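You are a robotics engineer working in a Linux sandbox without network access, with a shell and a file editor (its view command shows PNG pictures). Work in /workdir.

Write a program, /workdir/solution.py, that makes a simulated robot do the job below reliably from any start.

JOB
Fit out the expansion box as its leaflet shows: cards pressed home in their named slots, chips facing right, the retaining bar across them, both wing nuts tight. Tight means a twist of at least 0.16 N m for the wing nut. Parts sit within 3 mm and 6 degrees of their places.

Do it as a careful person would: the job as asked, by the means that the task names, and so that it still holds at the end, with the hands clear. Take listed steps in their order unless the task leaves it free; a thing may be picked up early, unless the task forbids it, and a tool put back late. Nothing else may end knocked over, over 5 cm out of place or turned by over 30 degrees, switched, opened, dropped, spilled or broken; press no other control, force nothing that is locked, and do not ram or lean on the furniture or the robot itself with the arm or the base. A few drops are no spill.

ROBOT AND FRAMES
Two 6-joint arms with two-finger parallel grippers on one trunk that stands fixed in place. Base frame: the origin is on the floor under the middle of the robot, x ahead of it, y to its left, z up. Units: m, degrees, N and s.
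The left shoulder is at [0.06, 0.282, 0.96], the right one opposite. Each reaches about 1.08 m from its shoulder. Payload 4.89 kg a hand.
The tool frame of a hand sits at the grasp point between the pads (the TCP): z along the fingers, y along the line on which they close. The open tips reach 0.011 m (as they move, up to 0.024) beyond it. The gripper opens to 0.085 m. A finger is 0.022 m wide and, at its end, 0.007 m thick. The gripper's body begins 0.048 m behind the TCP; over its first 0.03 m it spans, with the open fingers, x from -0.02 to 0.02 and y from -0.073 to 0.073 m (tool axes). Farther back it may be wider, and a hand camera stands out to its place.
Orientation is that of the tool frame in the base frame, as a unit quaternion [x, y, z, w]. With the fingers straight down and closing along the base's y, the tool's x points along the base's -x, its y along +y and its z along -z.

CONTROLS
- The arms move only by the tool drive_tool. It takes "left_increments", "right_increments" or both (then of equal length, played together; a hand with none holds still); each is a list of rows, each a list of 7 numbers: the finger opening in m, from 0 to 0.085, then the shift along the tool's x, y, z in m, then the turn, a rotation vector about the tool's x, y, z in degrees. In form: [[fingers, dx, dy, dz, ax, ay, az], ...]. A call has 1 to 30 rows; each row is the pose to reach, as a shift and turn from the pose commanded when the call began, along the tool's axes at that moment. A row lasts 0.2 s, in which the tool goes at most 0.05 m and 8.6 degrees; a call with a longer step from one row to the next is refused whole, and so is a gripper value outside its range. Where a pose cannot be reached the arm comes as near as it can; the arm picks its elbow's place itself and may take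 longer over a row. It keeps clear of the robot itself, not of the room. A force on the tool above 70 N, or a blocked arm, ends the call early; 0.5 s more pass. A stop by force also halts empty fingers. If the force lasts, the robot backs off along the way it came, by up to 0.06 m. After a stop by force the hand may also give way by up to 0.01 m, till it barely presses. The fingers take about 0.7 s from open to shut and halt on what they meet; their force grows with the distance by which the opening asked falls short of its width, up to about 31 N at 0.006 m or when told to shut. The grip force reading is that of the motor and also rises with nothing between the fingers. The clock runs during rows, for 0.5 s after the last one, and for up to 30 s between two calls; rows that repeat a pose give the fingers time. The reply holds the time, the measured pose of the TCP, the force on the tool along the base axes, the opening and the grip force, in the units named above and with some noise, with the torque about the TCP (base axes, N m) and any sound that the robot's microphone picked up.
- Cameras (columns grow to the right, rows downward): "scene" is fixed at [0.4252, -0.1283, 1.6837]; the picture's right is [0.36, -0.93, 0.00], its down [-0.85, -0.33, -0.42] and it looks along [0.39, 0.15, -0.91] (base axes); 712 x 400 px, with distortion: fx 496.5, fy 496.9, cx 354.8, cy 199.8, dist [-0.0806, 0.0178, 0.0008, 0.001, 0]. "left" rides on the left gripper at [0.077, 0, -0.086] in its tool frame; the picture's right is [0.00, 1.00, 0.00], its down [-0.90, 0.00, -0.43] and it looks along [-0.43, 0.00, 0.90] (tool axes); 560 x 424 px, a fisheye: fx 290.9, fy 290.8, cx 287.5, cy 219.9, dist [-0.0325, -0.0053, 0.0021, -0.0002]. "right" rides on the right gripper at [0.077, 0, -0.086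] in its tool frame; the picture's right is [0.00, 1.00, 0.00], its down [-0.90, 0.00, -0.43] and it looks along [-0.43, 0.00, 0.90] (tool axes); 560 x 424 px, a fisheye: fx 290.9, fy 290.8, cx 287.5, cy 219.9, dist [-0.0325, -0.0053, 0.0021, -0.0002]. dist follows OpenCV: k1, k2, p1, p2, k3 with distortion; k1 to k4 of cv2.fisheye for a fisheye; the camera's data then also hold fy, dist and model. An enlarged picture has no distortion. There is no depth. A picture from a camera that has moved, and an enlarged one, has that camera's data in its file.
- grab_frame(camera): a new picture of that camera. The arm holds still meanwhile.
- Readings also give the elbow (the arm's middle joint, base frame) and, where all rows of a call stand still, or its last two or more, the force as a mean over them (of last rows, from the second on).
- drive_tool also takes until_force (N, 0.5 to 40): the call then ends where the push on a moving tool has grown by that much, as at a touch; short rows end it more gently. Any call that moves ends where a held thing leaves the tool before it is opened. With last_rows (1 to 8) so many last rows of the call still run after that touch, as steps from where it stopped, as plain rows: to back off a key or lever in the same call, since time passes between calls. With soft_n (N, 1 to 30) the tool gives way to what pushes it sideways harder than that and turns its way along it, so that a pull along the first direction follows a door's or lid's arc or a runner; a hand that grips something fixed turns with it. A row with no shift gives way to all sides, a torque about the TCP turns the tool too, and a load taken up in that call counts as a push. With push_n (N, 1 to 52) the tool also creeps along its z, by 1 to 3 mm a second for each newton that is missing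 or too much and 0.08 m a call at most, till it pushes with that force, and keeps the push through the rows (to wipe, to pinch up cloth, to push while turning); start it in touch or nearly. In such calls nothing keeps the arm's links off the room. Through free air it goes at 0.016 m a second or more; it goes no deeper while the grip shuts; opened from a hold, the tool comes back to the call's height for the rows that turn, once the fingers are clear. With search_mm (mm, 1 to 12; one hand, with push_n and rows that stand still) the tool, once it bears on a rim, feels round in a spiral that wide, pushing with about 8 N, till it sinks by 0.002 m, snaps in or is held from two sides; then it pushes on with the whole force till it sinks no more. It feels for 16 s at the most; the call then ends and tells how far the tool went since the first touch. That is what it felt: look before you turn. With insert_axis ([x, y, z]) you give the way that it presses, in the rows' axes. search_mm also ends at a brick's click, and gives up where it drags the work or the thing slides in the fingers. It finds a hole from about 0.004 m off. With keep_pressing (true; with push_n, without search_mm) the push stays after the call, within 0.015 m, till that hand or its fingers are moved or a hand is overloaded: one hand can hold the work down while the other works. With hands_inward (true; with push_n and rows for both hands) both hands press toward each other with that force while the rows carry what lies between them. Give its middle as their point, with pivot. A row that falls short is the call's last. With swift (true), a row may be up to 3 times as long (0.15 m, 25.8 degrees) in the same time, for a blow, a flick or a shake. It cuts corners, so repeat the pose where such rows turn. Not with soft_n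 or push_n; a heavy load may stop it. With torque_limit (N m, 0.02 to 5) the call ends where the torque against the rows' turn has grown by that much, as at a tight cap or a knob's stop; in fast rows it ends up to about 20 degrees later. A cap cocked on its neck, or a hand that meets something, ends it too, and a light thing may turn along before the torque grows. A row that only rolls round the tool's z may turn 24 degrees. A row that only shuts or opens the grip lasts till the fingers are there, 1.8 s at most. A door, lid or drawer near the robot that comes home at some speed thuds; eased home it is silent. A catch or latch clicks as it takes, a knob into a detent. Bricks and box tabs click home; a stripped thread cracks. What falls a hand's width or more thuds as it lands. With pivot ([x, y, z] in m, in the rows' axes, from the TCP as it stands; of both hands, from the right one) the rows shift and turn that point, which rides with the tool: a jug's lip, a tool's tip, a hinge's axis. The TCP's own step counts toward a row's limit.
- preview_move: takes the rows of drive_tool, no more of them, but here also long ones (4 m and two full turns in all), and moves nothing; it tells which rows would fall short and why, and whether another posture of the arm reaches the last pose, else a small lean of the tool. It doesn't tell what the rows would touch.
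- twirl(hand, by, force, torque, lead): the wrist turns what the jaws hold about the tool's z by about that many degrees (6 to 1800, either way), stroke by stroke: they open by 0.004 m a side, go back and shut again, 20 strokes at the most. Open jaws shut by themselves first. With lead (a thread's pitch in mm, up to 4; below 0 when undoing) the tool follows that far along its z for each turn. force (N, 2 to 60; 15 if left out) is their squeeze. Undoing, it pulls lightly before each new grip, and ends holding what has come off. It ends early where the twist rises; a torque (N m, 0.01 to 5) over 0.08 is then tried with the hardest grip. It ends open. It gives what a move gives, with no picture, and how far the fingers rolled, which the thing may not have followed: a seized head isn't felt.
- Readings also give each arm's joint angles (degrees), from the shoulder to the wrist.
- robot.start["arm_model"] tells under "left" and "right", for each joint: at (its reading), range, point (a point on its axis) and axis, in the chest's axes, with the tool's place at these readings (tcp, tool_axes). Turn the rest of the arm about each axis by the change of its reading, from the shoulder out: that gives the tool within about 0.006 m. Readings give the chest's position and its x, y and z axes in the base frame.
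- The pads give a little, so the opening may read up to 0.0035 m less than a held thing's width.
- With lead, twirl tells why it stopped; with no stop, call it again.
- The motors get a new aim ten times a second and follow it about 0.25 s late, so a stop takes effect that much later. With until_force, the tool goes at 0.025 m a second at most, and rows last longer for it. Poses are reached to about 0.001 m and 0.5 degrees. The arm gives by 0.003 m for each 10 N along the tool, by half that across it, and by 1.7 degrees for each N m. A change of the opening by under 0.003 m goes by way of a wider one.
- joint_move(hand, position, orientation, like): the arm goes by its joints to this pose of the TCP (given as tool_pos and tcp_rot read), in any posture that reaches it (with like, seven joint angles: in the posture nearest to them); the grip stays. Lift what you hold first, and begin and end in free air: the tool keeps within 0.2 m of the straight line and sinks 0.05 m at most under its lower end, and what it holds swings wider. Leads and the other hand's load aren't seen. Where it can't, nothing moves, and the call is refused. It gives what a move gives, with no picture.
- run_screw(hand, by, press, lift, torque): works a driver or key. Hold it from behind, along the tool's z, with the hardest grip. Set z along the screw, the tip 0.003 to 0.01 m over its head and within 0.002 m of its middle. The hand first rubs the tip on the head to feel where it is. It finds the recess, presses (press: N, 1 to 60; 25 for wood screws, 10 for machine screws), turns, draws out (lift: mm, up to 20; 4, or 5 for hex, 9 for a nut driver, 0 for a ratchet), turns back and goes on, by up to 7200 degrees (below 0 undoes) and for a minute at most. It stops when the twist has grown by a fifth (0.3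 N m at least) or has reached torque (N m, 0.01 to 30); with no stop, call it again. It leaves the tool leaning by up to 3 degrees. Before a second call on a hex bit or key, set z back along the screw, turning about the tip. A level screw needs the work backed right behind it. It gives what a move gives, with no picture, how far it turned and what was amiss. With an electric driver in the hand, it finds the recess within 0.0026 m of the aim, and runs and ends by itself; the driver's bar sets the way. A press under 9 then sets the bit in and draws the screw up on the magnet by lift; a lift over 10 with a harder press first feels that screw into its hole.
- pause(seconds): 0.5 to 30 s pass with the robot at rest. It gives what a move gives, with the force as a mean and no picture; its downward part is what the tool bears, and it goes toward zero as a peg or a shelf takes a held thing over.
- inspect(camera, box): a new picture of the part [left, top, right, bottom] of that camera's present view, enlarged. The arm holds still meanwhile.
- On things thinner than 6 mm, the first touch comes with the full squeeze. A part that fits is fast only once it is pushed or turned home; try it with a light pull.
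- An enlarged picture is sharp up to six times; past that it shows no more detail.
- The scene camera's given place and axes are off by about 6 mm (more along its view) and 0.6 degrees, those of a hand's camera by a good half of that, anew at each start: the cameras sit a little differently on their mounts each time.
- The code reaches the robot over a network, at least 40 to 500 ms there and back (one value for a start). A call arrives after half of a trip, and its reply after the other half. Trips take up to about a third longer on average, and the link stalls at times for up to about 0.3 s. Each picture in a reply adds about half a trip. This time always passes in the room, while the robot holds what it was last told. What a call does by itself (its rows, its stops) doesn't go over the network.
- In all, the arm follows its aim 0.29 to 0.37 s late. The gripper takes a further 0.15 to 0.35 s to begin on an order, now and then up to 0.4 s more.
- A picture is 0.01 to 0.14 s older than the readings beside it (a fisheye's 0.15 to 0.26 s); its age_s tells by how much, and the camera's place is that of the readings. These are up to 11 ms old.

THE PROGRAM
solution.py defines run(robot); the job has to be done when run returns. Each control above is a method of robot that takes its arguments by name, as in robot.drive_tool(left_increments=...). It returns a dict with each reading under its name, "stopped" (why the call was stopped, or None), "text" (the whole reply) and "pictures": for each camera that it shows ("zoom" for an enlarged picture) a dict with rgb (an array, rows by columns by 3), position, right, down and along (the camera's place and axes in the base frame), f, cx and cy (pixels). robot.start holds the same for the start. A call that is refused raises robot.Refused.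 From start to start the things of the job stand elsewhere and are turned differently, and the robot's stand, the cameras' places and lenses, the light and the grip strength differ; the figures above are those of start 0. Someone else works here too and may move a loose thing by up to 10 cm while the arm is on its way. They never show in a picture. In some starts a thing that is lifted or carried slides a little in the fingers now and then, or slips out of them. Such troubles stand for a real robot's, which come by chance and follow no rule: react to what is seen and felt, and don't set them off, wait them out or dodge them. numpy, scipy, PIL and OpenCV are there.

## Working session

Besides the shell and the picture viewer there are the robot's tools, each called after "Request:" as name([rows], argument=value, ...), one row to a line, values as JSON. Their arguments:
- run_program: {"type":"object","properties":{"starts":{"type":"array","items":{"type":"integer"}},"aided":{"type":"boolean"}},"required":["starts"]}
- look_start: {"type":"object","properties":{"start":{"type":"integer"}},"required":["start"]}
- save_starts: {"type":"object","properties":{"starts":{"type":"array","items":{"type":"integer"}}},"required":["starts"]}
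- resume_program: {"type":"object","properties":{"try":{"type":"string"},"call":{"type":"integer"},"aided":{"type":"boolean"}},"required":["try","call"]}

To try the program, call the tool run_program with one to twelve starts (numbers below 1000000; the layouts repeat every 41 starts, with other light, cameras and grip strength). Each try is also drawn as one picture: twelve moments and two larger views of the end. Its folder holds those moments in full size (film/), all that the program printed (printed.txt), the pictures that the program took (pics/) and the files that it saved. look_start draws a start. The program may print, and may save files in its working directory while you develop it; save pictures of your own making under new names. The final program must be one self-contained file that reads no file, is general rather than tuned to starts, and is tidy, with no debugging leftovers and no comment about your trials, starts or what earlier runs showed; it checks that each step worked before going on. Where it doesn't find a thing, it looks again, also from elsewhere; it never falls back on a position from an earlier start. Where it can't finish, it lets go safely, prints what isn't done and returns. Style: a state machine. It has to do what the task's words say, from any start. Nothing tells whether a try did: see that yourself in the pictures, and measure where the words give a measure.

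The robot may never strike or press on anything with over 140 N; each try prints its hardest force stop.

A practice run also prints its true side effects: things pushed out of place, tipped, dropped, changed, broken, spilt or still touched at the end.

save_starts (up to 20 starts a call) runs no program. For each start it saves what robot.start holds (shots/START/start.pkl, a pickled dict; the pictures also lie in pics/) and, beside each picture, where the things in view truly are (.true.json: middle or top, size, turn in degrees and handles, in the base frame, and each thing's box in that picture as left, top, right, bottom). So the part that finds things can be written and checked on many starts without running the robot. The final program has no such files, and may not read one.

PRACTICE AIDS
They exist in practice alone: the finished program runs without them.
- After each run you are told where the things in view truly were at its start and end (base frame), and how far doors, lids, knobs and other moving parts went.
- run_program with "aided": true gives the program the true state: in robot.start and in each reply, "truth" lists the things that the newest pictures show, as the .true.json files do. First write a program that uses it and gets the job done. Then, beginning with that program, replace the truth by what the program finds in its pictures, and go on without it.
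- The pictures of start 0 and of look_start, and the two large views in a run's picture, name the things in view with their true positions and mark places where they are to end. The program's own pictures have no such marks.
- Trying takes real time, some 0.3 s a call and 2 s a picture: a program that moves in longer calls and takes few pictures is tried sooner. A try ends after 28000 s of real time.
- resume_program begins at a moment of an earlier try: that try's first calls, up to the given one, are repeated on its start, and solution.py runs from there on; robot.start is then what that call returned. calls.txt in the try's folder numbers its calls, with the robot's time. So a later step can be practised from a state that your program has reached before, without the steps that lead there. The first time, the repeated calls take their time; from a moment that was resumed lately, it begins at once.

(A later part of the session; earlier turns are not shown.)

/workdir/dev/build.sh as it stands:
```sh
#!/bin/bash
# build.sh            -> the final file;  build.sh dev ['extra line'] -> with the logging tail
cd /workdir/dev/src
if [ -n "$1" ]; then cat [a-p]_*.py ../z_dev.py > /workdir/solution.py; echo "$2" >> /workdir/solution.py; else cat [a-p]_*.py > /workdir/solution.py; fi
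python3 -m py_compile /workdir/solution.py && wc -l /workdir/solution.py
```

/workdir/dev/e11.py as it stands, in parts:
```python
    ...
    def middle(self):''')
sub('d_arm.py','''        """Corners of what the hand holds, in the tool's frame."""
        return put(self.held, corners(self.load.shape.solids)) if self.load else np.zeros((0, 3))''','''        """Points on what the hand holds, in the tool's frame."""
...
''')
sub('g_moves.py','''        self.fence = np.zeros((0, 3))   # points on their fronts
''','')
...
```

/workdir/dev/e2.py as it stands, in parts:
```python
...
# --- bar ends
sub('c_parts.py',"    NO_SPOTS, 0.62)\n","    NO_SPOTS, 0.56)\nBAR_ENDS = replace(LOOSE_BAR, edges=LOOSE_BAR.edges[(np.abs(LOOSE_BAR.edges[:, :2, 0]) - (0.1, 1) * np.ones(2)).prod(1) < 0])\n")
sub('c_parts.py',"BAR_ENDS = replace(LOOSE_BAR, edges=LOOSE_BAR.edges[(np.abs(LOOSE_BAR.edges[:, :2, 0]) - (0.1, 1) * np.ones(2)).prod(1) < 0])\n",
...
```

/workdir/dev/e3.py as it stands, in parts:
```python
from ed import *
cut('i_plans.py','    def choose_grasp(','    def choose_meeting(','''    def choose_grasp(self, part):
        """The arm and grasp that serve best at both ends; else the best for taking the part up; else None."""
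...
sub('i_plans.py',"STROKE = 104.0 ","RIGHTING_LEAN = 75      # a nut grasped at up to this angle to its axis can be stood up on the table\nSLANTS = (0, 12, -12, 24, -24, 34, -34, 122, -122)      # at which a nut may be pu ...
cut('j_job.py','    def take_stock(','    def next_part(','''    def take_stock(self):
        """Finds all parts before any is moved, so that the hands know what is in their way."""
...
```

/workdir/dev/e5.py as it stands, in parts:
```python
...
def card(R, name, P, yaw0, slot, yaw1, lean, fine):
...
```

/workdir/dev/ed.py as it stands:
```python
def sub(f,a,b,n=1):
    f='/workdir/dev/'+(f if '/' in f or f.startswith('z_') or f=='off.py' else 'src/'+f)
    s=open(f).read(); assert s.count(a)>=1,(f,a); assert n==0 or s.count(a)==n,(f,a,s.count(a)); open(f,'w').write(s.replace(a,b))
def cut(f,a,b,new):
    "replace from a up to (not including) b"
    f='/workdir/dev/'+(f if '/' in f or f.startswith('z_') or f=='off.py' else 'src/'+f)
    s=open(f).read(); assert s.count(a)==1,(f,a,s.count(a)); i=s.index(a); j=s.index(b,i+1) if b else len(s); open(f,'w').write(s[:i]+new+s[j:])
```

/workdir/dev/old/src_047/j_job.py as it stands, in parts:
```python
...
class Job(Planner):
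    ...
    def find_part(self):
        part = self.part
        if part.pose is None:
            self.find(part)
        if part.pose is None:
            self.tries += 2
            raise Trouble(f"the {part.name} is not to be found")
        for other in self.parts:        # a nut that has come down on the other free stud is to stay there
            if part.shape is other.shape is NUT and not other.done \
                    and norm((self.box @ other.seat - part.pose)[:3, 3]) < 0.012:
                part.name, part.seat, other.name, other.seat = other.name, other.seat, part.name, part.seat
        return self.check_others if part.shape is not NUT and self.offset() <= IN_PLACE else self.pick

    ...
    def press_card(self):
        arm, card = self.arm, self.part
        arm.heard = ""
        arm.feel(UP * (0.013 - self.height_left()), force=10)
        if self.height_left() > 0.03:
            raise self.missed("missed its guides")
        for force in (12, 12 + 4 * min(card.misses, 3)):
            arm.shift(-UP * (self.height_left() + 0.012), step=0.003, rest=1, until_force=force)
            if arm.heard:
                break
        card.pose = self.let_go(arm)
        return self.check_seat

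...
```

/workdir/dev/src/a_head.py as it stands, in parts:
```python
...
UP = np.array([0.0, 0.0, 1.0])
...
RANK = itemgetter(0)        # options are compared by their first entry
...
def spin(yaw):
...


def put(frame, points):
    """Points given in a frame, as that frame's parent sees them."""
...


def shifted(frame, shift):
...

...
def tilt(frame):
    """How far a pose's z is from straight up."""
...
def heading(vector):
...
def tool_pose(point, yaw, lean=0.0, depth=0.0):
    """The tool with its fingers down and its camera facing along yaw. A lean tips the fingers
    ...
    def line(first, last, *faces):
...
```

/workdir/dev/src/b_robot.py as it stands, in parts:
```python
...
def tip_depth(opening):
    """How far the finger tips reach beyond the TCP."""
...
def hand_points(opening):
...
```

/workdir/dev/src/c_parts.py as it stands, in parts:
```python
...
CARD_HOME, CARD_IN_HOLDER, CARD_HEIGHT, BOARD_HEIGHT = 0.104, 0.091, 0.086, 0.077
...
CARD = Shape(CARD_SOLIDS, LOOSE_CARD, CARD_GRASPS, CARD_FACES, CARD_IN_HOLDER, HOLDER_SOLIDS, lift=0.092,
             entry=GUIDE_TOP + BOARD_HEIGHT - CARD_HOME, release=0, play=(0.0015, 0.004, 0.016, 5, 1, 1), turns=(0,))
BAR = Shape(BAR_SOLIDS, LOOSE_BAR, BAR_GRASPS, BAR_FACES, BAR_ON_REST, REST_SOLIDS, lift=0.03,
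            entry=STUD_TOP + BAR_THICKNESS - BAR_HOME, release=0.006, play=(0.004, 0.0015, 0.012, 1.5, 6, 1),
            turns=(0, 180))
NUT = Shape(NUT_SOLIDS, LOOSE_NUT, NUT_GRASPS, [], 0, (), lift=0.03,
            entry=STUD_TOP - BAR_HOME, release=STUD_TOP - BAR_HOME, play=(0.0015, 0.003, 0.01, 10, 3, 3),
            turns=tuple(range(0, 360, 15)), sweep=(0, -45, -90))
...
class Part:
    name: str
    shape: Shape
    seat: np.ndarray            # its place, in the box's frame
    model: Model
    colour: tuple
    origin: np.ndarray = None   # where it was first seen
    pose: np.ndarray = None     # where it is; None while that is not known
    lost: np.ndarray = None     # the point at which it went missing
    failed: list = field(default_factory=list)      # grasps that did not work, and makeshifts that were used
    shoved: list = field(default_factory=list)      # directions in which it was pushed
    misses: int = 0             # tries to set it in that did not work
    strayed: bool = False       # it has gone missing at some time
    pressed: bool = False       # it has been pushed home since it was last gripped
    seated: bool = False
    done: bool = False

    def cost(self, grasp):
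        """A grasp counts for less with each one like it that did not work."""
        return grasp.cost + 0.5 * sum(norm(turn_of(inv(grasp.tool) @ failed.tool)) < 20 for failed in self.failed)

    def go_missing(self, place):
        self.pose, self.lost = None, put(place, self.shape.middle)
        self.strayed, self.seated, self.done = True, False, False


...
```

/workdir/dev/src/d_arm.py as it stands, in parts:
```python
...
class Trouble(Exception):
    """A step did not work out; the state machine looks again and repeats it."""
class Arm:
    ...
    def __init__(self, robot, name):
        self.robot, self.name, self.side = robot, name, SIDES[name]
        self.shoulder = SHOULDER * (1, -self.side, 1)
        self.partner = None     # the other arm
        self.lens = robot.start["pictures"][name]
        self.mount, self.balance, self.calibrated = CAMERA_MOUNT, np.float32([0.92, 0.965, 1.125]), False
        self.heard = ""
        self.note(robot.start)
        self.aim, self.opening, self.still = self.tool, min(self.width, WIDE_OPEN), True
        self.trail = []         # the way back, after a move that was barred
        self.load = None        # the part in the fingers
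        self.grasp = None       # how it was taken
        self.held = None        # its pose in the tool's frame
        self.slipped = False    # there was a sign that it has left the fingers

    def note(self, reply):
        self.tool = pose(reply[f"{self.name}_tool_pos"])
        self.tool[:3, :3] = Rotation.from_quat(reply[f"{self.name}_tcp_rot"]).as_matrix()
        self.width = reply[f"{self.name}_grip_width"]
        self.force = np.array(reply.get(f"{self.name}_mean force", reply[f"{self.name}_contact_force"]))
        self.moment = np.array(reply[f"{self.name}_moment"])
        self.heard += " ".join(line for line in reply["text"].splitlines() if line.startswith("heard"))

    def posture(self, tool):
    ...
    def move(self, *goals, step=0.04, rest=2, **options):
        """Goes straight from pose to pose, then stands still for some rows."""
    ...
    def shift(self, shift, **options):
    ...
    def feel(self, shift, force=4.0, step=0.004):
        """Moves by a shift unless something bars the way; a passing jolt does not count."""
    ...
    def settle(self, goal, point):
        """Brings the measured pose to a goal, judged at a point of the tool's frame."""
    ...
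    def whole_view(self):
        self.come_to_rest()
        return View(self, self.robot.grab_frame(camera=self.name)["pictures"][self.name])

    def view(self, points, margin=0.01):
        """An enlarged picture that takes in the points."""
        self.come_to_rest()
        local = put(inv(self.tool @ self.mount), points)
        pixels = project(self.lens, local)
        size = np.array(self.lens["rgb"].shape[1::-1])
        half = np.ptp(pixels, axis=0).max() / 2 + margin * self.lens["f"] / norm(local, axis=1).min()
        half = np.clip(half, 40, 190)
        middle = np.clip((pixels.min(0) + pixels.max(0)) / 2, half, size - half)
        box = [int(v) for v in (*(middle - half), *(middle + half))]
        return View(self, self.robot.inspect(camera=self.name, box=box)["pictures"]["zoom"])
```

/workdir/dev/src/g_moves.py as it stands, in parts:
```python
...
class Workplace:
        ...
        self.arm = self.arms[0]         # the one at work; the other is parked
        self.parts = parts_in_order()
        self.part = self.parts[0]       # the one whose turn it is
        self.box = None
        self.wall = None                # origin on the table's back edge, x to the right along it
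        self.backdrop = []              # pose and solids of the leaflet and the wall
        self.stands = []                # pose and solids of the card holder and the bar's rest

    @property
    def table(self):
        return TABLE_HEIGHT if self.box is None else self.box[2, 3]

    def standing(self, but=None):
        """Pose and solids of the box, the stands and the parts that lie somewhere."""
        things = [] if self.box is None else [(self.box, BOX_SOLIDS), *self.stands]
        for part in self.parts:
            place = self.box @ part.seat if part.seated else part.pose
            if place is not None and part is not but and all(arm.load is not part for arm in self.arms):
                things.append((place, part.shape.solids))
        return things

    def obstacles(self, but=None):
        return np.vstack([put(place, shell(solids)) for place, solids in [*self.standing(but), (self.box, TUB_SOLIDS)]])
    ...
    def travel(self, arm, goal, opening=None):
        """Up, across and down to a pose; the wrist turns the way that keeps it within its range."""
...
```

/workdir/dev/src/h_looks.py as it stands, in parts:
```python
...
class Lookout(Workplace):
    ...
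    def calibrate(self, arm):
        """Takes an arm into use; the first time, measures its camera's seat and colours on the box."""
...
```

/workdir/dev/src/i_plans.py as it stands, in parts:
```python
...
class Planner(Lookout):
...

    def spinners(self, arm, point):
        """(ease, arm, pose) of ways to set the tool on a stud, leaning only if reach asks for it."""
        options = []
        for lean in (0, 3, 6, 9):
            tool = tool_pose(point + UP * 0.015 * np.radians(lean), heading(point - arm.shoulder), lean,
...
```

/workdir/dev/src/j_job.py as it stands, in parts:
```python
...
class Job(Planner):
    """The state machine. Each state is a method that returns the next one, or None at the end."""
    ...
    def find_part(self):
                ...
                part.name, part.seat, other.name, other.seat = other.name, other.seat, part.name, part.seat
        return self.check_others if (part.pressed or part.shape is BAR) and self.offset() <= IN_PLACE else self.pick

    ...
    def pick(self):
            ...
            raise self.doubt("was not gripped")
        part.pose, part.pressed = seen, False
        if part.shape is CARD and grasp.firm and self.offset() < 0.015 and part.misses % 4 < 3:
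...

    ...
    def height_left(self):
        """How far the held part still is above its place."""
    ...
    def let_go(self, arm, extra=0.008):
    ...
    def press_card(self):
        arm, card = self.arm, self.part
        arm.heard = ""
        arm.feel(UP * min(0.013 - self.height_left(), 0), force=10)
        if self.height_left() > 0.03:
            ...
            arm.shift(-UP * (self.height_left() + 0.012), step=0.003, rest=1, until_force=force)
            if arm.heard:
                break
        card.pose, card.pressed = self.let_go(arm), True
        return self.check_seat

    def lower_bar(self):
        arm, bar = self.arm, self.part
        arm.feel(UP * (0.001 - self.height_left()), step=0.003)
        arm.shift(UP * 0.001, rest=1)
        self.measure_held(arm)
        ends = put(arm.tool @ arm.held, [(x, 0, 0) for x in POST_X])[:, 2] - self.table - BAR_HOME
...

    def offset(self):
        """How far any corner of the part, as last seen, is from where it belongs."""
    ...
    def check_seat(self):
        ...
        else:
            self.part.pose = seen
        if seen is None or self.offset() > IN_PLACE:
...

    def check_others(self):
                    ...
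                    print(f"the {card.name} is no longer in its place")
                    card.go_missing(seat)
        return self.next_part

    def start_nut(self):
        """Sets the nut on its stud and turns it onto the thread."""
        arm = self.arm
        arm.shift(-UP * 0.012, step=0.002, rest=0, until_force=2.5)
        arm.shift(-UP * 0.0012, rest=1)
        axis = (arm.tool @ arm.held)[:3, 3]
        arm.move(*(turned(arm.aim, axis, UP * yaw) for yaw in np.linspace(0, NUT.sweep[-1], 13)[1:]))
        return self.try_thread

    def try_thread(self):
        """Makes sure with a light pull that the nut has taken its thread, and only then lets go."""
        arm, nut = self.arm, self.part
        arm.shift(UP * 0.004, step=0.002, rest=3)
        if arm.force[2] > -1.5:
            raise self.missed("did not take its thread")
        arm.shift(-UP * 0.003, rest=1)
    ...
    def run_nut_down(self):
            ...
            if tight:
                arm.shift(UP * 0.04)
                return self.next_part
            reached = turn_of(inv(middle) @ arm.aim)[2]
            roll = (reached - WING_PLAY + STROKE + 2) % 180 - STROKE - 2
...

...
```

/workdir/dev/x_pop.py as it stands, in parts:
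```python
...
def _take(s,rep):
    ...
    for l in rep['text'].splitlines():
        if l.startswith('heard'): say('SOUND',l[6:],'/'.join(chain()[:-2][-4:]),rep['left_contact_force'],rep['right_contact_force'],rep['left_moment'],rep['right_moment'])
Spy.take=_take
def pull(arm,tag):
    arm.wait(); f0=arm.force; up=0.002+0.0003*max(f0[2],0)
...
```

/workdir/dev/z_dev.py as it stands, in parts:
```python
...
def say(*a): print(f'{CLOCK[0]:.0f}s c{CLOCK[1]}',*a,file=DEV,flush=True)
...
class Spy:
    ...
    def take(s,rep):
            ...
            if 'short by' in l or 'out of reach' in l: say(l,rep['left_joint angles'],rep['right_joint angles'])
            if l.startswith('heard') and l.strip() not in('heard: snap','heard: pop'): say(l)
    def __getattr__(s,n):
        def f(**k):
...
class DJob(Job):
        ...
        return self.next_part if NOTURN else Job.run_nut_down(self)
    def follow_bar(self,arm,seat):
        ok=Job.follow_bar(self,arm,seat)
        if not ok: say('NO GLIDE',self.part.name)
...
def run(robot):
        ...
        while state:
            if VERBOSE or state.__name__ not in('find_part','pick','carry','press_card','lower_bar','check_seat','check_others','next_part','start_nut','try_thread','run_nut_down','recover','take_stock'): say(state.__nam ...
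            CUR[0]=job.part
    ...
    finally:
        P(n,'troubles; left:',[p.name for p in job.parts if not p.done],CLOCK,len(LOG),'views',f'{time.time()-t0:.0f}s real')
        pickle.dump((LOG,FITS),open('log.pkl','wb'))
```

```bash
cd /workdir/dev; cp old/solution_047.py /workdir/solution.py; grep -h "SOUND\|BEFORE\|AFTER\|TROUBLE" /workdir/runs/050_*/dev.txt | sed -E 's/ +/ /g' | cut -c1-170
```

```text
233s c144 TROUBLE press_card DROPPED
267s c168 BEFORE from [-0.2 -0.2 -0.3] pull [-1.2 0.2 -0.3] [-1.0 6.0 1.0]
272s c171 SOUND snap press_card/shift/move/drive [-0.6, -0.6, -0.4] [-4.0, 0.6, 0.0] [0.02, 0.03, 0.02] [0.0, 0.0, 0.0]
275s c173 AFTER from [-3.3 3.4 0.7] pull [-2.7 4.7 -3.5] [-4.0 -7.0 1.0]
342s c218 SOUND snap press_card/shift/move/drive [0.2, -0.1, 0.2] [0.0, -0.8, -1.0] [0.04, 0.01, 0.0] [0.06, -0.09, 0.02]
345s c220 SOUND pop pull/shift/move/drive [-0.2, -0.8, 0.7] [-1.4, -3.2, 0.1] [-0.04, 0.0, -0.03] [-0.13, 0.02, 0.01]
345s c220 AFTER from [ 0.0 -0.7 -2.6] pull [-0.5 -2.9 -1.3] [-13.0 2.0 1.0]
403s c259 TROUBLE press_card DROPPED
436s c282 BEFORE from [0.1 0.2 0.2] pull [-1.3 0.4 -0.5] [5.0 8.0 0.0]
438s c284 SOUND snap press_card/shift/move/drive [0.3, -0.5, -0.1] [-0.3, 0.6, -0.8] [0.02, 0.03, 0.0] [0.02, -0.01, -0.01]
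441s c286 AFTER from [-0.2 0.6 -0.1] pull [-2.2 1.6 -4.0] [ 1.0 -7.0 -4.0]
508s c333 SOUND snap press_card/shift/move/drive [0.2, 0.0, 0.1] [0.4, -0.7, -0.4] [0.01, 0.0, 0.0] [0.01, 0.05, 0.03]
511s c335 AFTER from [-1.2 -2.2 0.5] pull [-0.5 -2.6 -5.6] [ 3.0 -6.0 3.0]
580s c381 TROUBLE press_card DROPPED
610s c402 BEFORE from [ 0.0 -0.1 0.1] pull [-1.1 -0.1 -0.4] [-2.0 0.0 -3.0]
613s c404 SOUND snap press_card/shift/move/drive [-0.2, 0.2, 0.4] [-2.6, 0.8, 0.5] [0.0, 0.03, 0.01] [-0.02, -0.04, 0.02]
616s c406 AFTER from [-3.3 1.0 0.6] pull [-2.3 1.3 -3.7] [-2.0 -5.0 -1.0]
252s c147 TROUBLE press_card DROPPED
285s c169 BEFORE from [-0.2 0.1 0.0] pull [ 0.3 0.2 -0.5] [0.0 1.0 0.0]
288s c171 SOUND snap press_card/shift/move/drive [0.8, 0.2, 0.0] [0.0, 0.5, 0.4] [-0.02, 0.03, -0.02] [0.1, 0.06, -0.07]
291s c173 SOUND pop pull/shift/move/drive [-0.7, -0.3, 0.6] [-0.8, 3.8, -1.1] [0.01, -0.01, 0.03] [0.11, 0.0, -0.06]
291s c173 AFTER from [2.0 2.6 0.3] pull [ 0.4 2.1 -0.6] [11.0 0.0 -6.0]
364s c220 SOUND snap press_card/shift/move/drive [-1.1, 0.1, 0.2] [-3.0, -2.0, 2.0] [0.02, 0.02, 0.0] [-0.08, -0.24, 0.03]
368s c222 AFTER from [-4.9 -3.1 0.7] pull [-3.6 -2.8 -2.7] [ -4.0 -28.0 3.0]
440s c268 TROUBLE press_card DROPPED
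476s c292 BEFORE from [ 0.2 -0.1 0.2] pull [-0.3 -1.0 -0.8] [-10.0 0.0 7.0]
479s c294 SOUND snap press_card/shift/move/drive [0.3, -0.5, 0.5] [1.1, -0.4, 0.3] [0.01, 0.01, 0.02] [-0.04, 0.01, 0.04]
483s c296 SOUND pop pull/shift/move/drive [0.5, 0.0, -0.3] [0.3, 0.4, -3.9] [0.03, 0.01, 0.01] [0.0, -0.01, 0.01]
483s c296 AFTER from [0.1 0.0 0.1] pull [ 0.1 0.3 -0.8] [ 0.0 -1.0 1.0]
552s c342 SOUND snap press_card/shift/move/drive [-0.5, -0.9, 0.0] [-1.5, -0.2, 0.5] [0.0, -0.02, 0.0] [-0.03, -0.11, -0.02]
556s c344 AFTER from [-1.9 0.3 -0.4] pull [-0.7 0.3 -4.9] [ -2.0 -16.0 -1.0]
630s c393 TROUBLE press_card DROPPED
668s c417 BEFORE from [-0.5 -0.0 -0.1] pull [-0.5 -0.2 -0.2] [0.0 2.0 0.0]
672s c419 SOUND snap press_card/shift/move/drive [-0.7, 0.3, 0.3] [0.1, 0.7, 1.2] [0.02, -0.01, -0.01] [0.03, 0.0, -0.03]
675s c421 AFTER from [ 0.2 -0.1 0.2] pull [ 0.2 -0.2 -2.7] [ 4.0 -5.0 -2.0]
756s c472 SOUND snap lower_bar/feel/move/drive [-0.5, 0.3, -2.0] [0.3, -0.7, -0.2] [0.02, -0.03, -0.02] [0.0, 0.02, 0.0]
```

```bash
cd /workdir/dev; python3 - <<'EOF'
from ed import *
sub('z_dev.py','''            if l.startswith('heard') and l.strip() not in('heard: snap','heard: pop'): say(l)''',
'''            if l.startswith('heard'):
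                j=JOB[0]; n=j.arm.name; st=[c for c in [f.name for f in traceback.extract_stack()] if hasattr(Job,c) and c!='run']
                say('SOUND',l[7:],'|',j.part and j.part.name,'/'.join(st),rep.get(n+'_contact_force'),rep.get(n+'_moment'))''')
EOF
./build.sh dev 'CAP=2400'
```

```text
2512 /workdir/solution.py
```

Request:
run_program(starts=[222,223,224,225,226,227], aided=true)

```text
start 222: the program ran to its end; ended at 1256 s after 667 calls; force stops 0; side effects: none; picture: runs/051_start222/film.png
truly, at the start (base frame, m): expansion box middle [0.494, -0.524, 0.8], turned -127.0 degrees; retaining bar middle [0.649, -0.353, 0.759], turned -42.0 degrees; memory card middle [0.251, -0.693, 0.788], turned -125.0 degrees; video card middle [0.315, -0.603, 0.788], turned 55.0 degrees; sound card middle [0.23, -0.722, 0.788], turned -125.0 degrees; disk card middle [0.292, -0.634, 0.788], turned -125.0 degrees; printer card middle [0.273, -0.662, 0.788], turned 55.0 degrees; wing nut middle [0.742, -0.206, 0.748], turned -49.0 degrees; wing nut middle [0.779, -0.3, 0.748], turned -116.0 degrees; folded club t-shirt middle [0.721, 0.11, 0.771], turned -134.0 degrees; card holder middle [0.272, -0.663, 0.752], turned -125.0 degrees; stick shaft middle [-0.075, -0.993, 0.788], turned -135.0 degrees; folded club t-shirt middle [0.726, 0.111, 0.75], turned -136.0 degrees; bar rest middle [0.649, -0.353, 0.747], turned -132.0 degrees; gate plate middle [-0.103, -0.964, 0.761], turned -135.0 degrees; parts rest middle [-0.091, -0.977, 0.749], turned -135.0 degrees
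truly, at the end (base frame, m): expansion box middle [0.494, -0.524, 0.8], turned -127.0 degrees; retaining bar middle [0.502, -0.529, 0.849], turned -127.0 degrees; memory card middle [0.544, -0.471, 0.801], turned -127.0 degrees; video card middle [0.522, -0.5, 0.801], turned -127.0 degrees; sound card middle [0.501, -0.529, 0.801], turned -127.0 degrees; disk card middle [0.479, -0.557, 0.801], turned -127.0 degrees; printer card middle [0.457, -0.586, 0.801], turned -127.0 degrees; wing nut middle [0.438, -0.611, 0.861], turned -167.0 degrees; wing nut middle [0.564, -0.446, 0.861], turned -153.0 degrees; card holder middle [0.272, -0.663, 0.752], turned -125.0 degrees
1 troubles; left: [] [1255.3, 667] 105 views 940s real

start 223: the program ran to its end; ended at 1068 s after 701 calls; force stops 0; side effects: none; picture: runs/051_start223/film.png
truly, at the start (base frame, m): expansion box middle [0.731, 0.088, 0.8], turned -109.0 degrees; retaining bar middle [0.764, 0.286, 0.759], turned 10.0 degrees; memory card middle [0.718, -0.282, 0.788], turned -81.0 degrees; video card middle [0.701, -0.173, 0.788], turned 99.0 degrees; sound card middle [0.724, -0.318, 0.788], turned -81.0 degrees; disk card middle [0.707, -0.211, 0.788], turned -81.0 degrees; printer card middle [0.712, -0.244, 0.788], turned 99.0 degrees; wing nut middle [0.738, 0.412, 0.748], turned 88.0 degrees; wing nut middle [0.863, 0.442, 0.748], turned -79.0 degrees; bar rest middle [0.764, 0.286, 0.747], turned -80.0 degrees; card holder middle [0.712, -0.245, 0.752], turned -81.0 degrees; expansion box leaflet middle [0.94, 0.042, 0.889], turned -90.0 degrees
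truly, at the end (base frame, m): expansion box middle [0.731, 0.088, 0.8], turned -109.0 degrees; retaining bar middle [0.739, 0.085, 0.849], turned 71.0 degrees; memory card middle [0.762, 0.153, 0.801], turned -109.0 degrees; video card middle [0.751, 0.119, 0.801], turned -109.0 degrees; sound card middle [0.739, 0.085, 0.801], turned -108.0 degrees; disk card middle [0.728, 0.051, 0.801], turned -109.0 degrees; printer card middle [0.716, 0.017, 0.801], turned -108.0 degrees; wing nut middle [0.773, 0.184, 0.861], turned 50.0 degrees; wing nut middle [0.706, -0.013, 0.861], turned 32.0 degrees; folded club t-shirt middle [0.482, 0.688, 0.771], turned -89.0 degrees; folded club t-shirt middle [0.485, 0.692, 0.75], turned -91.0 degrees; microswitch middle [0.533, -0.59, 0.745], turned 70.0 degrees; microswitch middle [0.524, -0.659, 0.745], turned -165.0 degrees
1 troubles; left: [] [1068.0, 701] 111 views 856s real

start 224: the program ran to its end; ended at 1136 s after 667 calls; force stops 0; side effects: none; picture: runs/051_start224/film.png
truly, at the start (base frame, m): expansion box middle [0.724, -0.086, 0.8], turned -78.0 degrees; retaining bar middle [0.743, 0.105, 0.759], turned -6.0 degrees; memory card middle [0.691, -0.384, 0.788], turned -98.0 degrees; video card middle [0.707, -0.275, 0.788], turned 82.0 degrees; sound card middle [0.686, -0.42, 0.788], turned -98.0 degrees; disk card middle [0.701, -0.313, 0.788], turned -98.0 degrees; printer card middle [0.697, -0.347, 0.788], turned 82.0 degrees; wing nut middle [0.802, 0.225, 0.748], turned 138.0 degrees; wing nut middle [0.908, 0.233, 0.748], turned 15.0 degrees; bar rest middle [0.743, 0.105, 0.747], turned -96.0 degrees; card holder middle [0.696, -0.348, 0.752], turned -98.0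 degrees; expansion box leaflet middle [0.936, -0.076, 0.889], turned -91.0 degrees
truly, at the end (base frame, m): expansion box middle [0.724, -0.085, 0.8], turned -78.0 degrees; retaining bar middle [0.733, -0.085, 0.849], turned -79.0 degrees; memory card middle [0.718, -0.013, 0.801], turned -79.0 degrees; video card middle [0.725, -0.048, 0.801], turned -78.0 degrees; sound card middle [0.732, -0.084, 0.801], turned -78.0 degrees; disk card middle [0.74, -0.119, 0.801], turned -78.0 degrees; printer card middle [0.746, -0.155, 0.801], turned -78.0 degrees; wing nut middle [0.712, 0.018, 0.861], turned 33.0 degrees; wing nut middle [0.753, -0.186, 0.861], turned 44.0 degrees; folded club t-shirt middle [0.482, 0.538, 0.771], turned -89.0 degrees; microswitch middle [0.533, -0.739, 0.745], turned 70.0 degrees
0 troubles; left: [] [1136.0, 667] 118 views 914s real

start 225: the program ran to its end; ended at 972 s after 623 calls; force stops 0; side effects: none; picture: runs/051_start225/film.png
truly, at the start (base frame, m): expansion box middle [0.684, -0.06, 0.8], turned -93.0 degrees; retaining bar middle [0.74, 0.127, 0.759], turned 4.0 degrees; memory card middle [0.699, -0.406, 0.788], turned -76.0 degrees; video card middle [0.672, -0.3, 0.788], turned 104.0 degrees; sound card middle [0.708, -0.441, 0.788], turned -76.0 degrees; disk card middle [0.681, -0.337, 0.788], turned -76.0 degrees; printer card middle [0.69, -0.369, 0.788], turned 104.0 degrees; wing nut middle [0.699, 0.278, 0.748], turned -3.0 degrees; wing nut middle [0.853, 0.189, 0.748], turned 159.0 degrees; card holder middle [0.69, -0.37, 0.752], turned -76.0 degrees; bar rest middle [0.74, 0.127, 0.747], turned -86.0 degrees; microswitch middle [0.483, -0.739, 0.745], turned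 70.0 degrees; stick shaft middle [0.649, -0.805, 0.788], turned -90.0 degrees; gate plate middle [0.609, -0.805, 0.761], turned -90.0 degrees; parts rest middle [0.627, -0.805, 0.749], turned -90.0 degrees; microswitch middle [0.536, -0.801, 0.745], turned 10.0 degrees
truly, at the end (base frame, m): expansion box middle [0.683, -0.06, 0.8], turned -93.0 degrees; retaining bar middle [0.692, -0.061, 0.849], turned 87.0 degrees; memory card middle [0.696, 0.011, 0.801], turned -93.0 degrees; video card middle [0.694, -0.025, 0.801], turned -93.0 degrees; sound card middle [0.692, -0.06, 0.801], turned -93.0 degrees; disk card middle [0.69, -0.096, 0.801], turned -93.0 degrees; printer card middle [0.688, -0.132, 0.801], turned -93.0 degrees; wing nut middle [0.686, -0.164, 0.861], turned 166.0 degrees; wing nut middle [0.698, 0.043, 0.861], turned 34.0 degrees; folded club t-shirt middle [0.432, 0.538, 0.771], turned -89.0 degrees; folded club t-shirt middle [0.435, 0.542, 0.75], turned -91.0 degrees; microswitch middle [0.483, -0.739, 0.745], turned 70.0 degrees
0 troubles; left: [] [971.5, 623] 106 views 771s real

start 226: the program ran to its end; ended at 1018 s after 668 calls; force stops 0; side effects: none; picture: runs/051_start226/film.png
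truly, at the start (base frame, m): expansion box middle [0.735, -0.055, 0.8], turned -74.0 degrees; retaining bar middle [0.739, 0.129, 0.759], turned 9.0 degrees; memory card middle [0.737, -0.349, 0.788], turned -80.0 degrees; video card middle [0.718, -0.24, 0.788], turned 100.0 degrees; sound card middle [0.744, -0.384, 0.788], turned -80.0 degrees; disk card middle [0.725, -0.278, 0.788], turned -80.0 degrees; printer card middle [0.731, -0.311, 0.788], turned 100.0 degrees; wing nut middle [0.639, 0.255, 0.748], turned 124.0 degrees; wing nut middle [0.791, 0.234, 0.748], turned 101.0 degrees; bar rest middle [0.739, 0.129, 0.747], turned -81.0 degrees; card holder middle [0.731, -0.312, 0.752], turned -80.0 degrees; expansion box leaflet middle [0.938, -0.045, 0.889], turned -89.0 degrees; microswitch middle [0.533, -0.689, 0.745], turned 70.0 degrees
truly, at the end (base frame, m): expansion box middle [0.735, -0.056, 0.8], turned -73.0 degrees; retaining bar middle [0.744, -0.053, 0.849], turned 107.0 degrees; memory card middle [0.723, 0.016, 0.801], turned -73.0 degrees; video card middle [0.733, -0.019, 0.801], turned -73.0 degrees; sound card middle [0.743, -0.053, 0.801], turned -73.0 degrees; disk card middle [0.754, -0.088, 0.801], turned -73.0 degrees; printer card middle [0.764, -0.122, 0.801], turned -73.0 degrees; wing nut middle [0.774, -0.153, 0.861], turned 46.0 degrees; wing nut middle [0.713, 0.046, 0.861], turned 24.0 degrees; folded club t-shirt middle [0.482, 0.588, 0.771], turned -89.0 degrees; folded club t-shirt middle [0.485, 0.592, 0.75], turned -91.0 degrees; card holder middle [0.731, -0.312, 0.752], turned -80.0 degrees
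0 troubles; left: [] [1018.4, 668] 105 views 807s real

start 227: the program ran to its end; ended at 1028 s after 572 calls; force stops 0; side effects: none; picture: runs/051_start227/film.png
truly, at the start (base frame, m): expansion box middle [0.495, 0.485, 0.8], turned -51.0 degrees; retaining bar middle [0.35, 0.622, 0.759], turned 72.0 degrees; memory card middle [0.686, 0.249, 0.788], turned -64.0 degrees; video card middle [0.638, 0.348, 0.788], turned 116.0 degrees; sound card middle [0.702, 0.216, 0.788], turned -64.0 degrees; disk card middle [0.655, 0.314, 0.788], turned -64.0 degrees; printer card middle [0.669, 0.283, 0.788], turned 116.0 degrees; wing nut middle [0.237, 0.739, 0.748], turned -142.0 degrees; wing nut middle [0.366, 0.786, 0.748], turned -30.0 degrees; bar rest middle [0.35, 0.622, 0.747], turned -18.0 degrees; card holder middle [0.67, 0.282, 0.752], turned -64.0 degrees; microswitch middle [0.794, -0.111, 0.745], turned 115.0 degrees; expansion box leaflet middle [0.643, 0.604, 0.889], turned -48.0 degrees
truly, at the end (base frame, m): expansion box middle [0.495, 0.485, 0.8], turned -51.0 degrees; retaining bar middle [0.501, 0.491, 0.849], turned -51.0 degrees; memory card middle [0.456, 0.546, 0.801], turned -51.0 degrees; video card middle [0.479, 0.518, 0.801], turned -51.0 degrees; sound card middle [0.501, 0.49, 0.801], turned -52.0 degrees; disk card middle [0.524, 0.462, 0.801], turned -51.0 degrees; printer card middle [0.546, 0.434, 0.801], turned -51.0 degrees; wing nut middle [0.566, 0.409, 0.861], turned 88.0 degrees; wing nut middle [0.436, 0.572, 0.861], turned -89.0 degrees
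0 troubles; left: [] [1027.4, 572] 99 views 815s real
```

```bash
cd /workdir/dev; cp old/solution_047.py /workdir/solution.py; cat > snd.sh <<'EOF'
#!/bin/bash
# sounds of a batch, one line a start: snd.sh 051
for d in /workdir/runs/$1_*; do echo "$(basename $d): $(grep "SOUND\|TROUBLE" $d/dev.txt | sed -E 's/^[0-9]+s c[0-9]+ //; s/SOUND //; s/ \[.*//; s/ None.*//; s/ \| / /; s/ card press_card$//; s/wing //; s/retaining //' | tr '\n' ';')"; done
EOF
chmod +x snd.sh; ./snd.sh 051
```

```text
051_start222: snap memory card press_card/take;snap video card press_card/take;snap sound card press_card/take;snap disk card press_card/take;snap printer card press_card/take;pop printer card press_card/let_go/take;TROUBLE pick the right nut was not gripped;
051_start223: snap memory card press_card/take;snap video card press_card/take;snap sound card press_card/take;snap disk card press_card/take;snap printer card press_card/take;TROUBLE pick the right nut was not gripped;
051_start224: snap memory card press_card/take;snap video card press_card/take;snap sound card press_card/take;snap disk card press_card/take;snap printer card press_card/take;pop printer card press_card/let_go/take;
051_start225: snap memory card press_card/take;snap video card press_card/take;snap sound card press_card/take;snap disk card press_card/take;snap printer card press_card/take;
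051_start226: snap memory card press_card/take;snap video card press_card/take;snap sound card press_card/take;snap disk card press_card/take;snap printer card press_card/take;
051_start227: snap memory card press_card/take;pop memory card press_card/let_go/take;snap video card press_card/take;snap sound card press_card/take;snap disk card press_card/take;snap printer card press_card/take;pop bar lower_bar/take;
```

```bash
cd /workdir/runs; grep -h -B1 "SOUND pop" 051_*/dev.txt | cut -c1-160; echo; grep -h "SOUND snap" 051_start22[356]/dev.txt | sed 's/SOUND snap | //; s/card press_card.take//' | cut -c1-120; for s in 222 224 227; do c=$(grep "SOUND pop" 051_start$s/dev.txt | head -1 | sed -E 's/.* c([0-9]+) SOUND.*/\1/'); sed -n "$((c-2)),$((c+1))p" 051_start$s/calls.txt | tr '\n' ';'; echo; done; grep -v SOUND 051_start227/dev.txt | cut -c1-170
```

```text
524s c294 SOUND snap | printer card press_card/take [-0.8, -0.5, 1.6] [-0.05, 0.02, -0.05]
526s c295 SOUND pop | printer card press_card/let_go/take [-0.2, 0.7, -0.1] [0.01, -0.02, 0.0]
--
584s c354 SOUND snap | printer card press_card/take [0.2, -0.4, -0.2] [-0.01, -0.01, 0.01]
585s c355 SOUND pop | printer card press_card/let_go/take [-0.2, 3.6, 3.8] [-0.15, -0.04, 0.0]
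--
200s c114 SOUND snap | memory card press_card/take [-0.2, -1.2, 0.5] [0.13, 0.05, -0.06]
202s c115 SOUND pop | memory card press_card/let_go/take [0.3, 0.4, -0.3] [0.03, -0.03, -0.02]
--
502s c298 fit60 v79 carry/measure_held/side_views right expansion box share 0.85 moved [-3.5 -0.5 -5.9] [-0.1 -0.1 -0.0] err [-1.9  2.2 -6.6] yaw -0.2 tilt 0.1/
508s c301 SOUND pop | retaining bar lower_bar/take [-0.1, 0.5, 0.4] [-0.02, -0.05, 0.01]

217s c147 memory  [-0.2, -1.0, 0.0] [0.04, -0.12, -0.05]
280s c187 video  [-1.1, 0.4, -0.3] [0.01, -0.05, 0.01]
348s c238 sound  [0.2, 0.3, 0.1] [-0.08, 0.05, 0.0]
407s c284 disk  [-2.3, -0.4, 0.0] [-0.02, -0.1, 0.03]
479s c339 printer  [0.0, -0.7, 1.0] [0.07, 0.05, 0.01]
210s c139 memory  [0.0, 0.5, -2.0] [0.03, 0.07, -0.01]
269s c181 video  [2.1, 0.6, 0.0] [-0.02, 0.08, 0.01]
338s c233 sound  [-0.4, 0.8, 0.1] [0.17, -0.15, -0.01]
397s c279 disk  [-1.1, 0.1, 0.6] [0.01, -0.19, 0.06]
449s c312 printer  [-1.0, 0.2, -0.2] [-0.08, -0.18, -0.01]
201s c136 memory  [0.2, -0.2, 0.5] [-0.07, -0.02, 0.0]
273s c185 video  [-2.9, -1.5, 1.1] [-0.07, 0.02, -0.04]
343s c236 sound  [0.4, -0.7, -1.4] [0.03, -0.01, -0.01]
402s c283 disk  [-3.0, -1.6, 1.4] [-0.05, -0.04, -0.07]
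460s c322 printer  [-2.0, 1.7, -1.1] [-0.03, -0.2, 0.02]
293 521.7 s drive_tool;294 524.2 s drive_tool;295 525.9 s drive_tool;296 528.0 s drive_tool;
353 581.5 s drive_tool;354 583.9 s drive_tool;355 585.3 s drive_tool;356 587.2 s drive_tool;
113 197.6 s drive_tool;114 200.0 s drive_tool;115 201.6 s drive_tool;116 203.5 s drive_tool;
0s c0 find_box memory card left
12s c5 survey memory card left
124s c69 fit11 v23 search/search/examine_bar left retaining bar share 0.72 moved [-0.2  0.4  0.7] [-0.4  0.3  0.0] err [-0.0  0.5 -0.2] yaw -0.4 tilt 0.5/0
179s c101 fit18 v32 carry/measure_held/side_views right expansion box share 0.77 moved [-3.5 -0.5 -6.2] [-0.1 -0.1  0.0] err [-2.4  3.1 -6.9] yaw -0.3 tilt 0.1/0
193s c111 fit20 v34 carry/measure_held/side_views right expansion box share 0.81 moved [-3.2 -1.2 -5.7] [-0.1 -0.1  0.0] err [-2.7  2.4 -6.4] yaw -0.2 tilt 0.1/0
212s c123 the memory card is in place
242s c138 fit26 v41 carry/measure_held/side_views right expansion box share 0.80 moved [-2.8 -1.8 -5.5] [-0.1 -0.1  0.0] err [-2.8  1.7 -6.1] yaw -0.2 tilt 0.1/0
242s c139 fit27 v42 carry/measure_held/measure right video card share 0.82 moved [-0.2 -0.3 -6.2] [0.1 0.0 0.1] err [-0.1  0.6 -0.9] yaw 0.6 tilt 0.2/0
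254s c146 fit28 v43 carry/measure_held/side_views right expansion box share 0.81 moved [-3.3 -1.1 -5.9] [-0.1 -0.1  0.0] err [-2.6  2.5 -6.5] yaw -0.2 tilt 0.1/0
284s c165 the video card is in place
307s c178 fit34 v50 carry/measure_held/side_views right expansion box share 0.83 moved [-3.7 -0.1 -6.1] [-0.1 -0.1  0.0] err [-2.6  3.1 -6.9] yaw -0.1 tilt 0.1/0
316s c184 fit36 v52 carry/measure_held/side_views right expansion box share 0.85 moved [-3.3 -0.5 -6.0] [-0.1 -0.1  0.0] err [-2.7  2.6 -6.7] yaw -0.1 tilt 0.1/0
339s c199 the sound card is in place
363s c214 fit42 v59 carry/measure_held/side_views right expansion box share 0.83 moved [-3.1 -0.6 -5.9] [-0.1 -0.1  0.0] err [-1.9  2.3 -6.7] yaw -0.1 tilt 0.1/0
377s c224 fit44 v61 carry/measure_held/side_views right expansion box share 0.86 moved [-3.5 -0.3 -6.1] [-0.1 -0.1  0.0] err [-1.8  2.9 -6.9] yaw -0.1 tilt 0.1/0
397s c237 the disk card is in place
434s c256 fit50 v68 carry/measure_held/side_views right expansion box share 0.85 moved [-2.4 -1.6 -5.0] [-0.1 -0.1  0.0] err [-2.1  1.1 -6.0] yaw -0.1 tilt 0.1/0
443s c262 fit52 v70 carry/measure_held/side_views right expansion box share 0.85 moved [-2.4 -1.7 -5.0] [-0.1 -0.1  0.0] err [-2.2  1.1 -6.0] yaw -0.1 tilt 0.1/0
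463s c274 the printer card is in place
493s c292 fit58 v77 carry/measure_held/side_views right expansion box share 0.85 moved [-3.1 -0.9 -5.6] [-0.1 -0.1  0.0] err [-2.0  1.7 -6.4] yaw -0.1 tilt 0.1/0
502s c298 fit60 v79 carry/measure_held/side_views right expansion box share 0.85 moved [-3.5 -0.5 -5.9] [-0.1 -0.1 -0.0] err [-1.9  2.2 -6.6] yaw -0.2 tilt 0.1/0
511s c304 fit62 v81 lower_bar/measure_held/side_views right expansion box share 0.85 moved [-3.9 -0.1 -6.2] [-0.1 -0.1 -0.0] err [-1.9  2.8 -6.9] yaw -0.2 tilt 0.1/0
526s c314 the retaining bar is in place
763s c432 the right wing nut is tight at 0.25 N m
767s c434 the right wing nut is in place
807s c460 fit76 v96 carry/measure_held/measure left wing nut share 0.98 moved [ 0.0 -0.1 -0.1] [-0.2  0.1 -0.2] err [ 0.9  1.0 -1.5] yaw -0.4 tilt 0.3/1
1020s c569 the left wing nut is tight at 0.25 N m
1023s c571 the left wing nut is in place
1023s c571 finish None left
```

```bash
cd /workdir/dev; python3 - <<'EOF'
from ed import *
sub('c_parts.py','''    pressed: bool = False       # it has been pushed home since it was last gripped
''','')
sub('j_job.py','(part.pressed or part.shape is BAR) and self.offset()','part.shape is not NUT and self.offset()')
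sub('j_job.py','part.pose, part.pressed = seen, False','part.pose = seen')
sub('j_job.py','card.pose, card.pressed = self.let_go(arm), True','card.pose = self.let_go(arm)')
sub('d_arm.py','''        self.heard = ""
''','''        self.snaps = 0          # those heard during this arm's calls, less the pops
''')
sub('d_arm.py','''    def note(self, reply):
''','''    def listen(self, reply):
        """A card or the bar snaps as it becomes fast, and pops as it comes loose."""
        heard = " ".join(line for line in reply["text"].splitlines() if line.startswith("heard"))
        self.snaps += heard.count("snap") - heard.count("pop")
        return reply

    def note(self, reply):
''')
sub('d_arm.py','''        self.heard += " ".join(line for line in reply["text"].splitlines() if line.startswith("heard"))
''','''        self.listen(reply)
''')
sub('d_arm.py','self.robot.grab_frame(camera=self.name)["pictures"]','self.listen(self.robot.grab_frame(camera=self.name))["pictures"]')
sub('d_arm.py','self.robot.inspect(camera=self.name, box=box)["pictures"]','self.listen(self.robot.inspect(camera=self.name, box=box))["pictures"]')
sub('g_moves.py','''    def standing(self, but=None):
''','''    @property
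    def fast(self):
        """How many of the cards and the bar are fast, by what was heard."""
        return sum(arm.snaps for arm in self.arms)

    def standing(self, but=None):
''')
sub('j_job.py','''        arm, card = self.arm, self.part
        arm.heard = ""
''','''        arm, card, before = self.arm, self.part, self.fast
''')
sub('j_job.py','if arm.heard:','if self.fast > before:')
sub('j_job.py','''        arm.feel(UP * (0.001 - self.height_left()), step=0.003)
        arm.shift(UP * 0.001, rest=1)
''','''        over_cards = put(arm.tool, hand_points(arm.width))[:, 2].min() - self.table - CARD_HOME
        if not arm.feel(UP * (0.002 - min(self.height_left(), over_cards)), step=0.003):
            arm.shift(UP * 0.001, rest=1)
''')
sub('j_job.py','''                    card.go_missing(seat)
        return self.next_part
''','''                    card.go_missing(seat)
        return self.push_home

    def press_on(self, part, force):
        arm, tool = self.choose_press(part)
        self.travel(self.calibrate(arm), shifted(tool, UP * 0.012), 0)
        arm.settle(shifted(tool, UP * 0.012), UP * tip_depth(0))
        arm.shift(-UP * 0.026, step=0.003, rest=1, until_force=force)
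        arm.shift(UP * 0.03, step=0.015)

    def push_home(self):
        """While a snap is wanting, the shut fingers press on the cards and the bar in turn, the latest first."""
        fitted = [part for part in self.parts if part.shape is not NUT and (part.done or part is self.part)]
        for force, part in itertools.product((12, 20), reversed(fitted)):
            if self.fast < len(fitted):
                self.press_on(part, force)
        return self.next_part
''')
sub('j_job.py','''                arm.shift(UP * 0.04)
                return self.next_part
''','''                arm.shift(UP * 0.04)
                return self.push_home
''')
sub('i_plans.py','''    def spinners(self, arm, point):
''','''    def choose_press(self, part):
        """An arm and a pose in which its shut fingers stand on a part in the box, beside the bar if need be."""
        low, best = self.obstacles(but=part), (-np.inf, None, None)
        asides = (0, -0.021, 0.021) if part.shape is CARD else (0,)
        for aside, lean, arm, roll in itertools.product(asides, range(0, 31, 6), self.arms, range(0, 360, 90)):
            cost = 10 * abs(aside) + lean / 30 + 0.3 * (arm is not self.arm)
            if 1.4 - cost > best[0]:
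                point = put(self.box @ part.seat, (0, aside, 0))
                yaw = heading(point - arm.shoulder)
                tool = tool_pose(point, yaw, lean) @ spin(roll + yaw - heading(self.box[:3, 0]))
                hand = put(tool, hand_points(0))
                tool = shifted(tool, point - hand[hand[:, 2] < hand[:, 2].min() + 0.0005].mean(0))
                ease = self.ease(arm, [tool, shifted(tool, UP * 0.03)], 0, low)
                best = max(best, (ease - cost, arm, tool), key=RANK)
        if best[1] is None:
            raise Trouble(f"no hand can press on the {part.name}")
        return best[1:]

    def spinners(self, arm, point):
''')
sub('z_dev.py',"'check_others','next_part'","'check_others','push_home','next_part'")
sub('z_dev.py',"hasattr(Job,c) and c!='run']","hasattr(Job,c) and c not in('run','take')]")
sub('z_dev.py','''    def follow_bar(self,arm,seat):
''','''    def choose_press(self,part):
        arm,tool=Job.choose_press(self,part); say('PRESS',part.name.split()[0],f'{180-tilt(tool):.0f}/{put(inv(self.box)@tool,UP*.024)[1]*1000:.0f}'); return arm,tool
    def follow_bar(self,arm,seat):
''')
sub('z_dev.py',"CLOCK,len(LOG),'views'","'fast',job.fast,CLOCK,len(LOG),'views'")
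EOF
cat > x_push.py <<'EOF'
CAP=1500; SKIP=['left wing nut','right wing nut']
def _ph(self):
    self.press_on(self.part,12)
    if self.part.shape is BAR:
        for p in self.parts[:6]: self.press_on(p,12)
        for p in self.parts[:6]: self.press_on(p,20)
    return Job.push_home(self)
_ph.__name__='push_home'; DJob.push_home=_ph
def _lg(self,arm,*a):
    if self.part is self.parts[1]:
        t=arm.aim; arm.move(*[shifted(t,UP*z) for z in (.005,-.007,.005,-.007,0)],step=.002)
    return Job.let_go(self,arm,*a)
DJob.let_go=_lg
EOF
sed -i 's/"SOUND\\|TROUBLE"/"SOUND\\|TROUBLE\\|PRESS"/; s/s\/wing \/\/;/s\/ [a-z ]* push_home.*\/!\/; s\/ [a-z ]* press_on\/!\/; s\/wing \/\/;/' snd.sh; cat snd.sh
./build.sh dev "$(cat x_push.py)"
```

```text
#!/bin/bash
# sounds of a batch, one line a start: snd.sh 051
for d in /workdir/runs/$1_*; do echo "$(basename $d): $(grep "SOUND\|TROUBLE\|PRESS" $d/dev.txt | sed -E 's/^[0-9]+s c[0-9]+ //; s/SOUND //; s/ \[.*//; s/ None.*//; s/ \| / /; s/ card press_card$//; s/ [a-z ]* push_home.*/!/; s/ [a-z ]* press_on/!/; s/wing //; s/retaining //' | tr '\n' ';')"; done
2569 /workdir/solution.py
```

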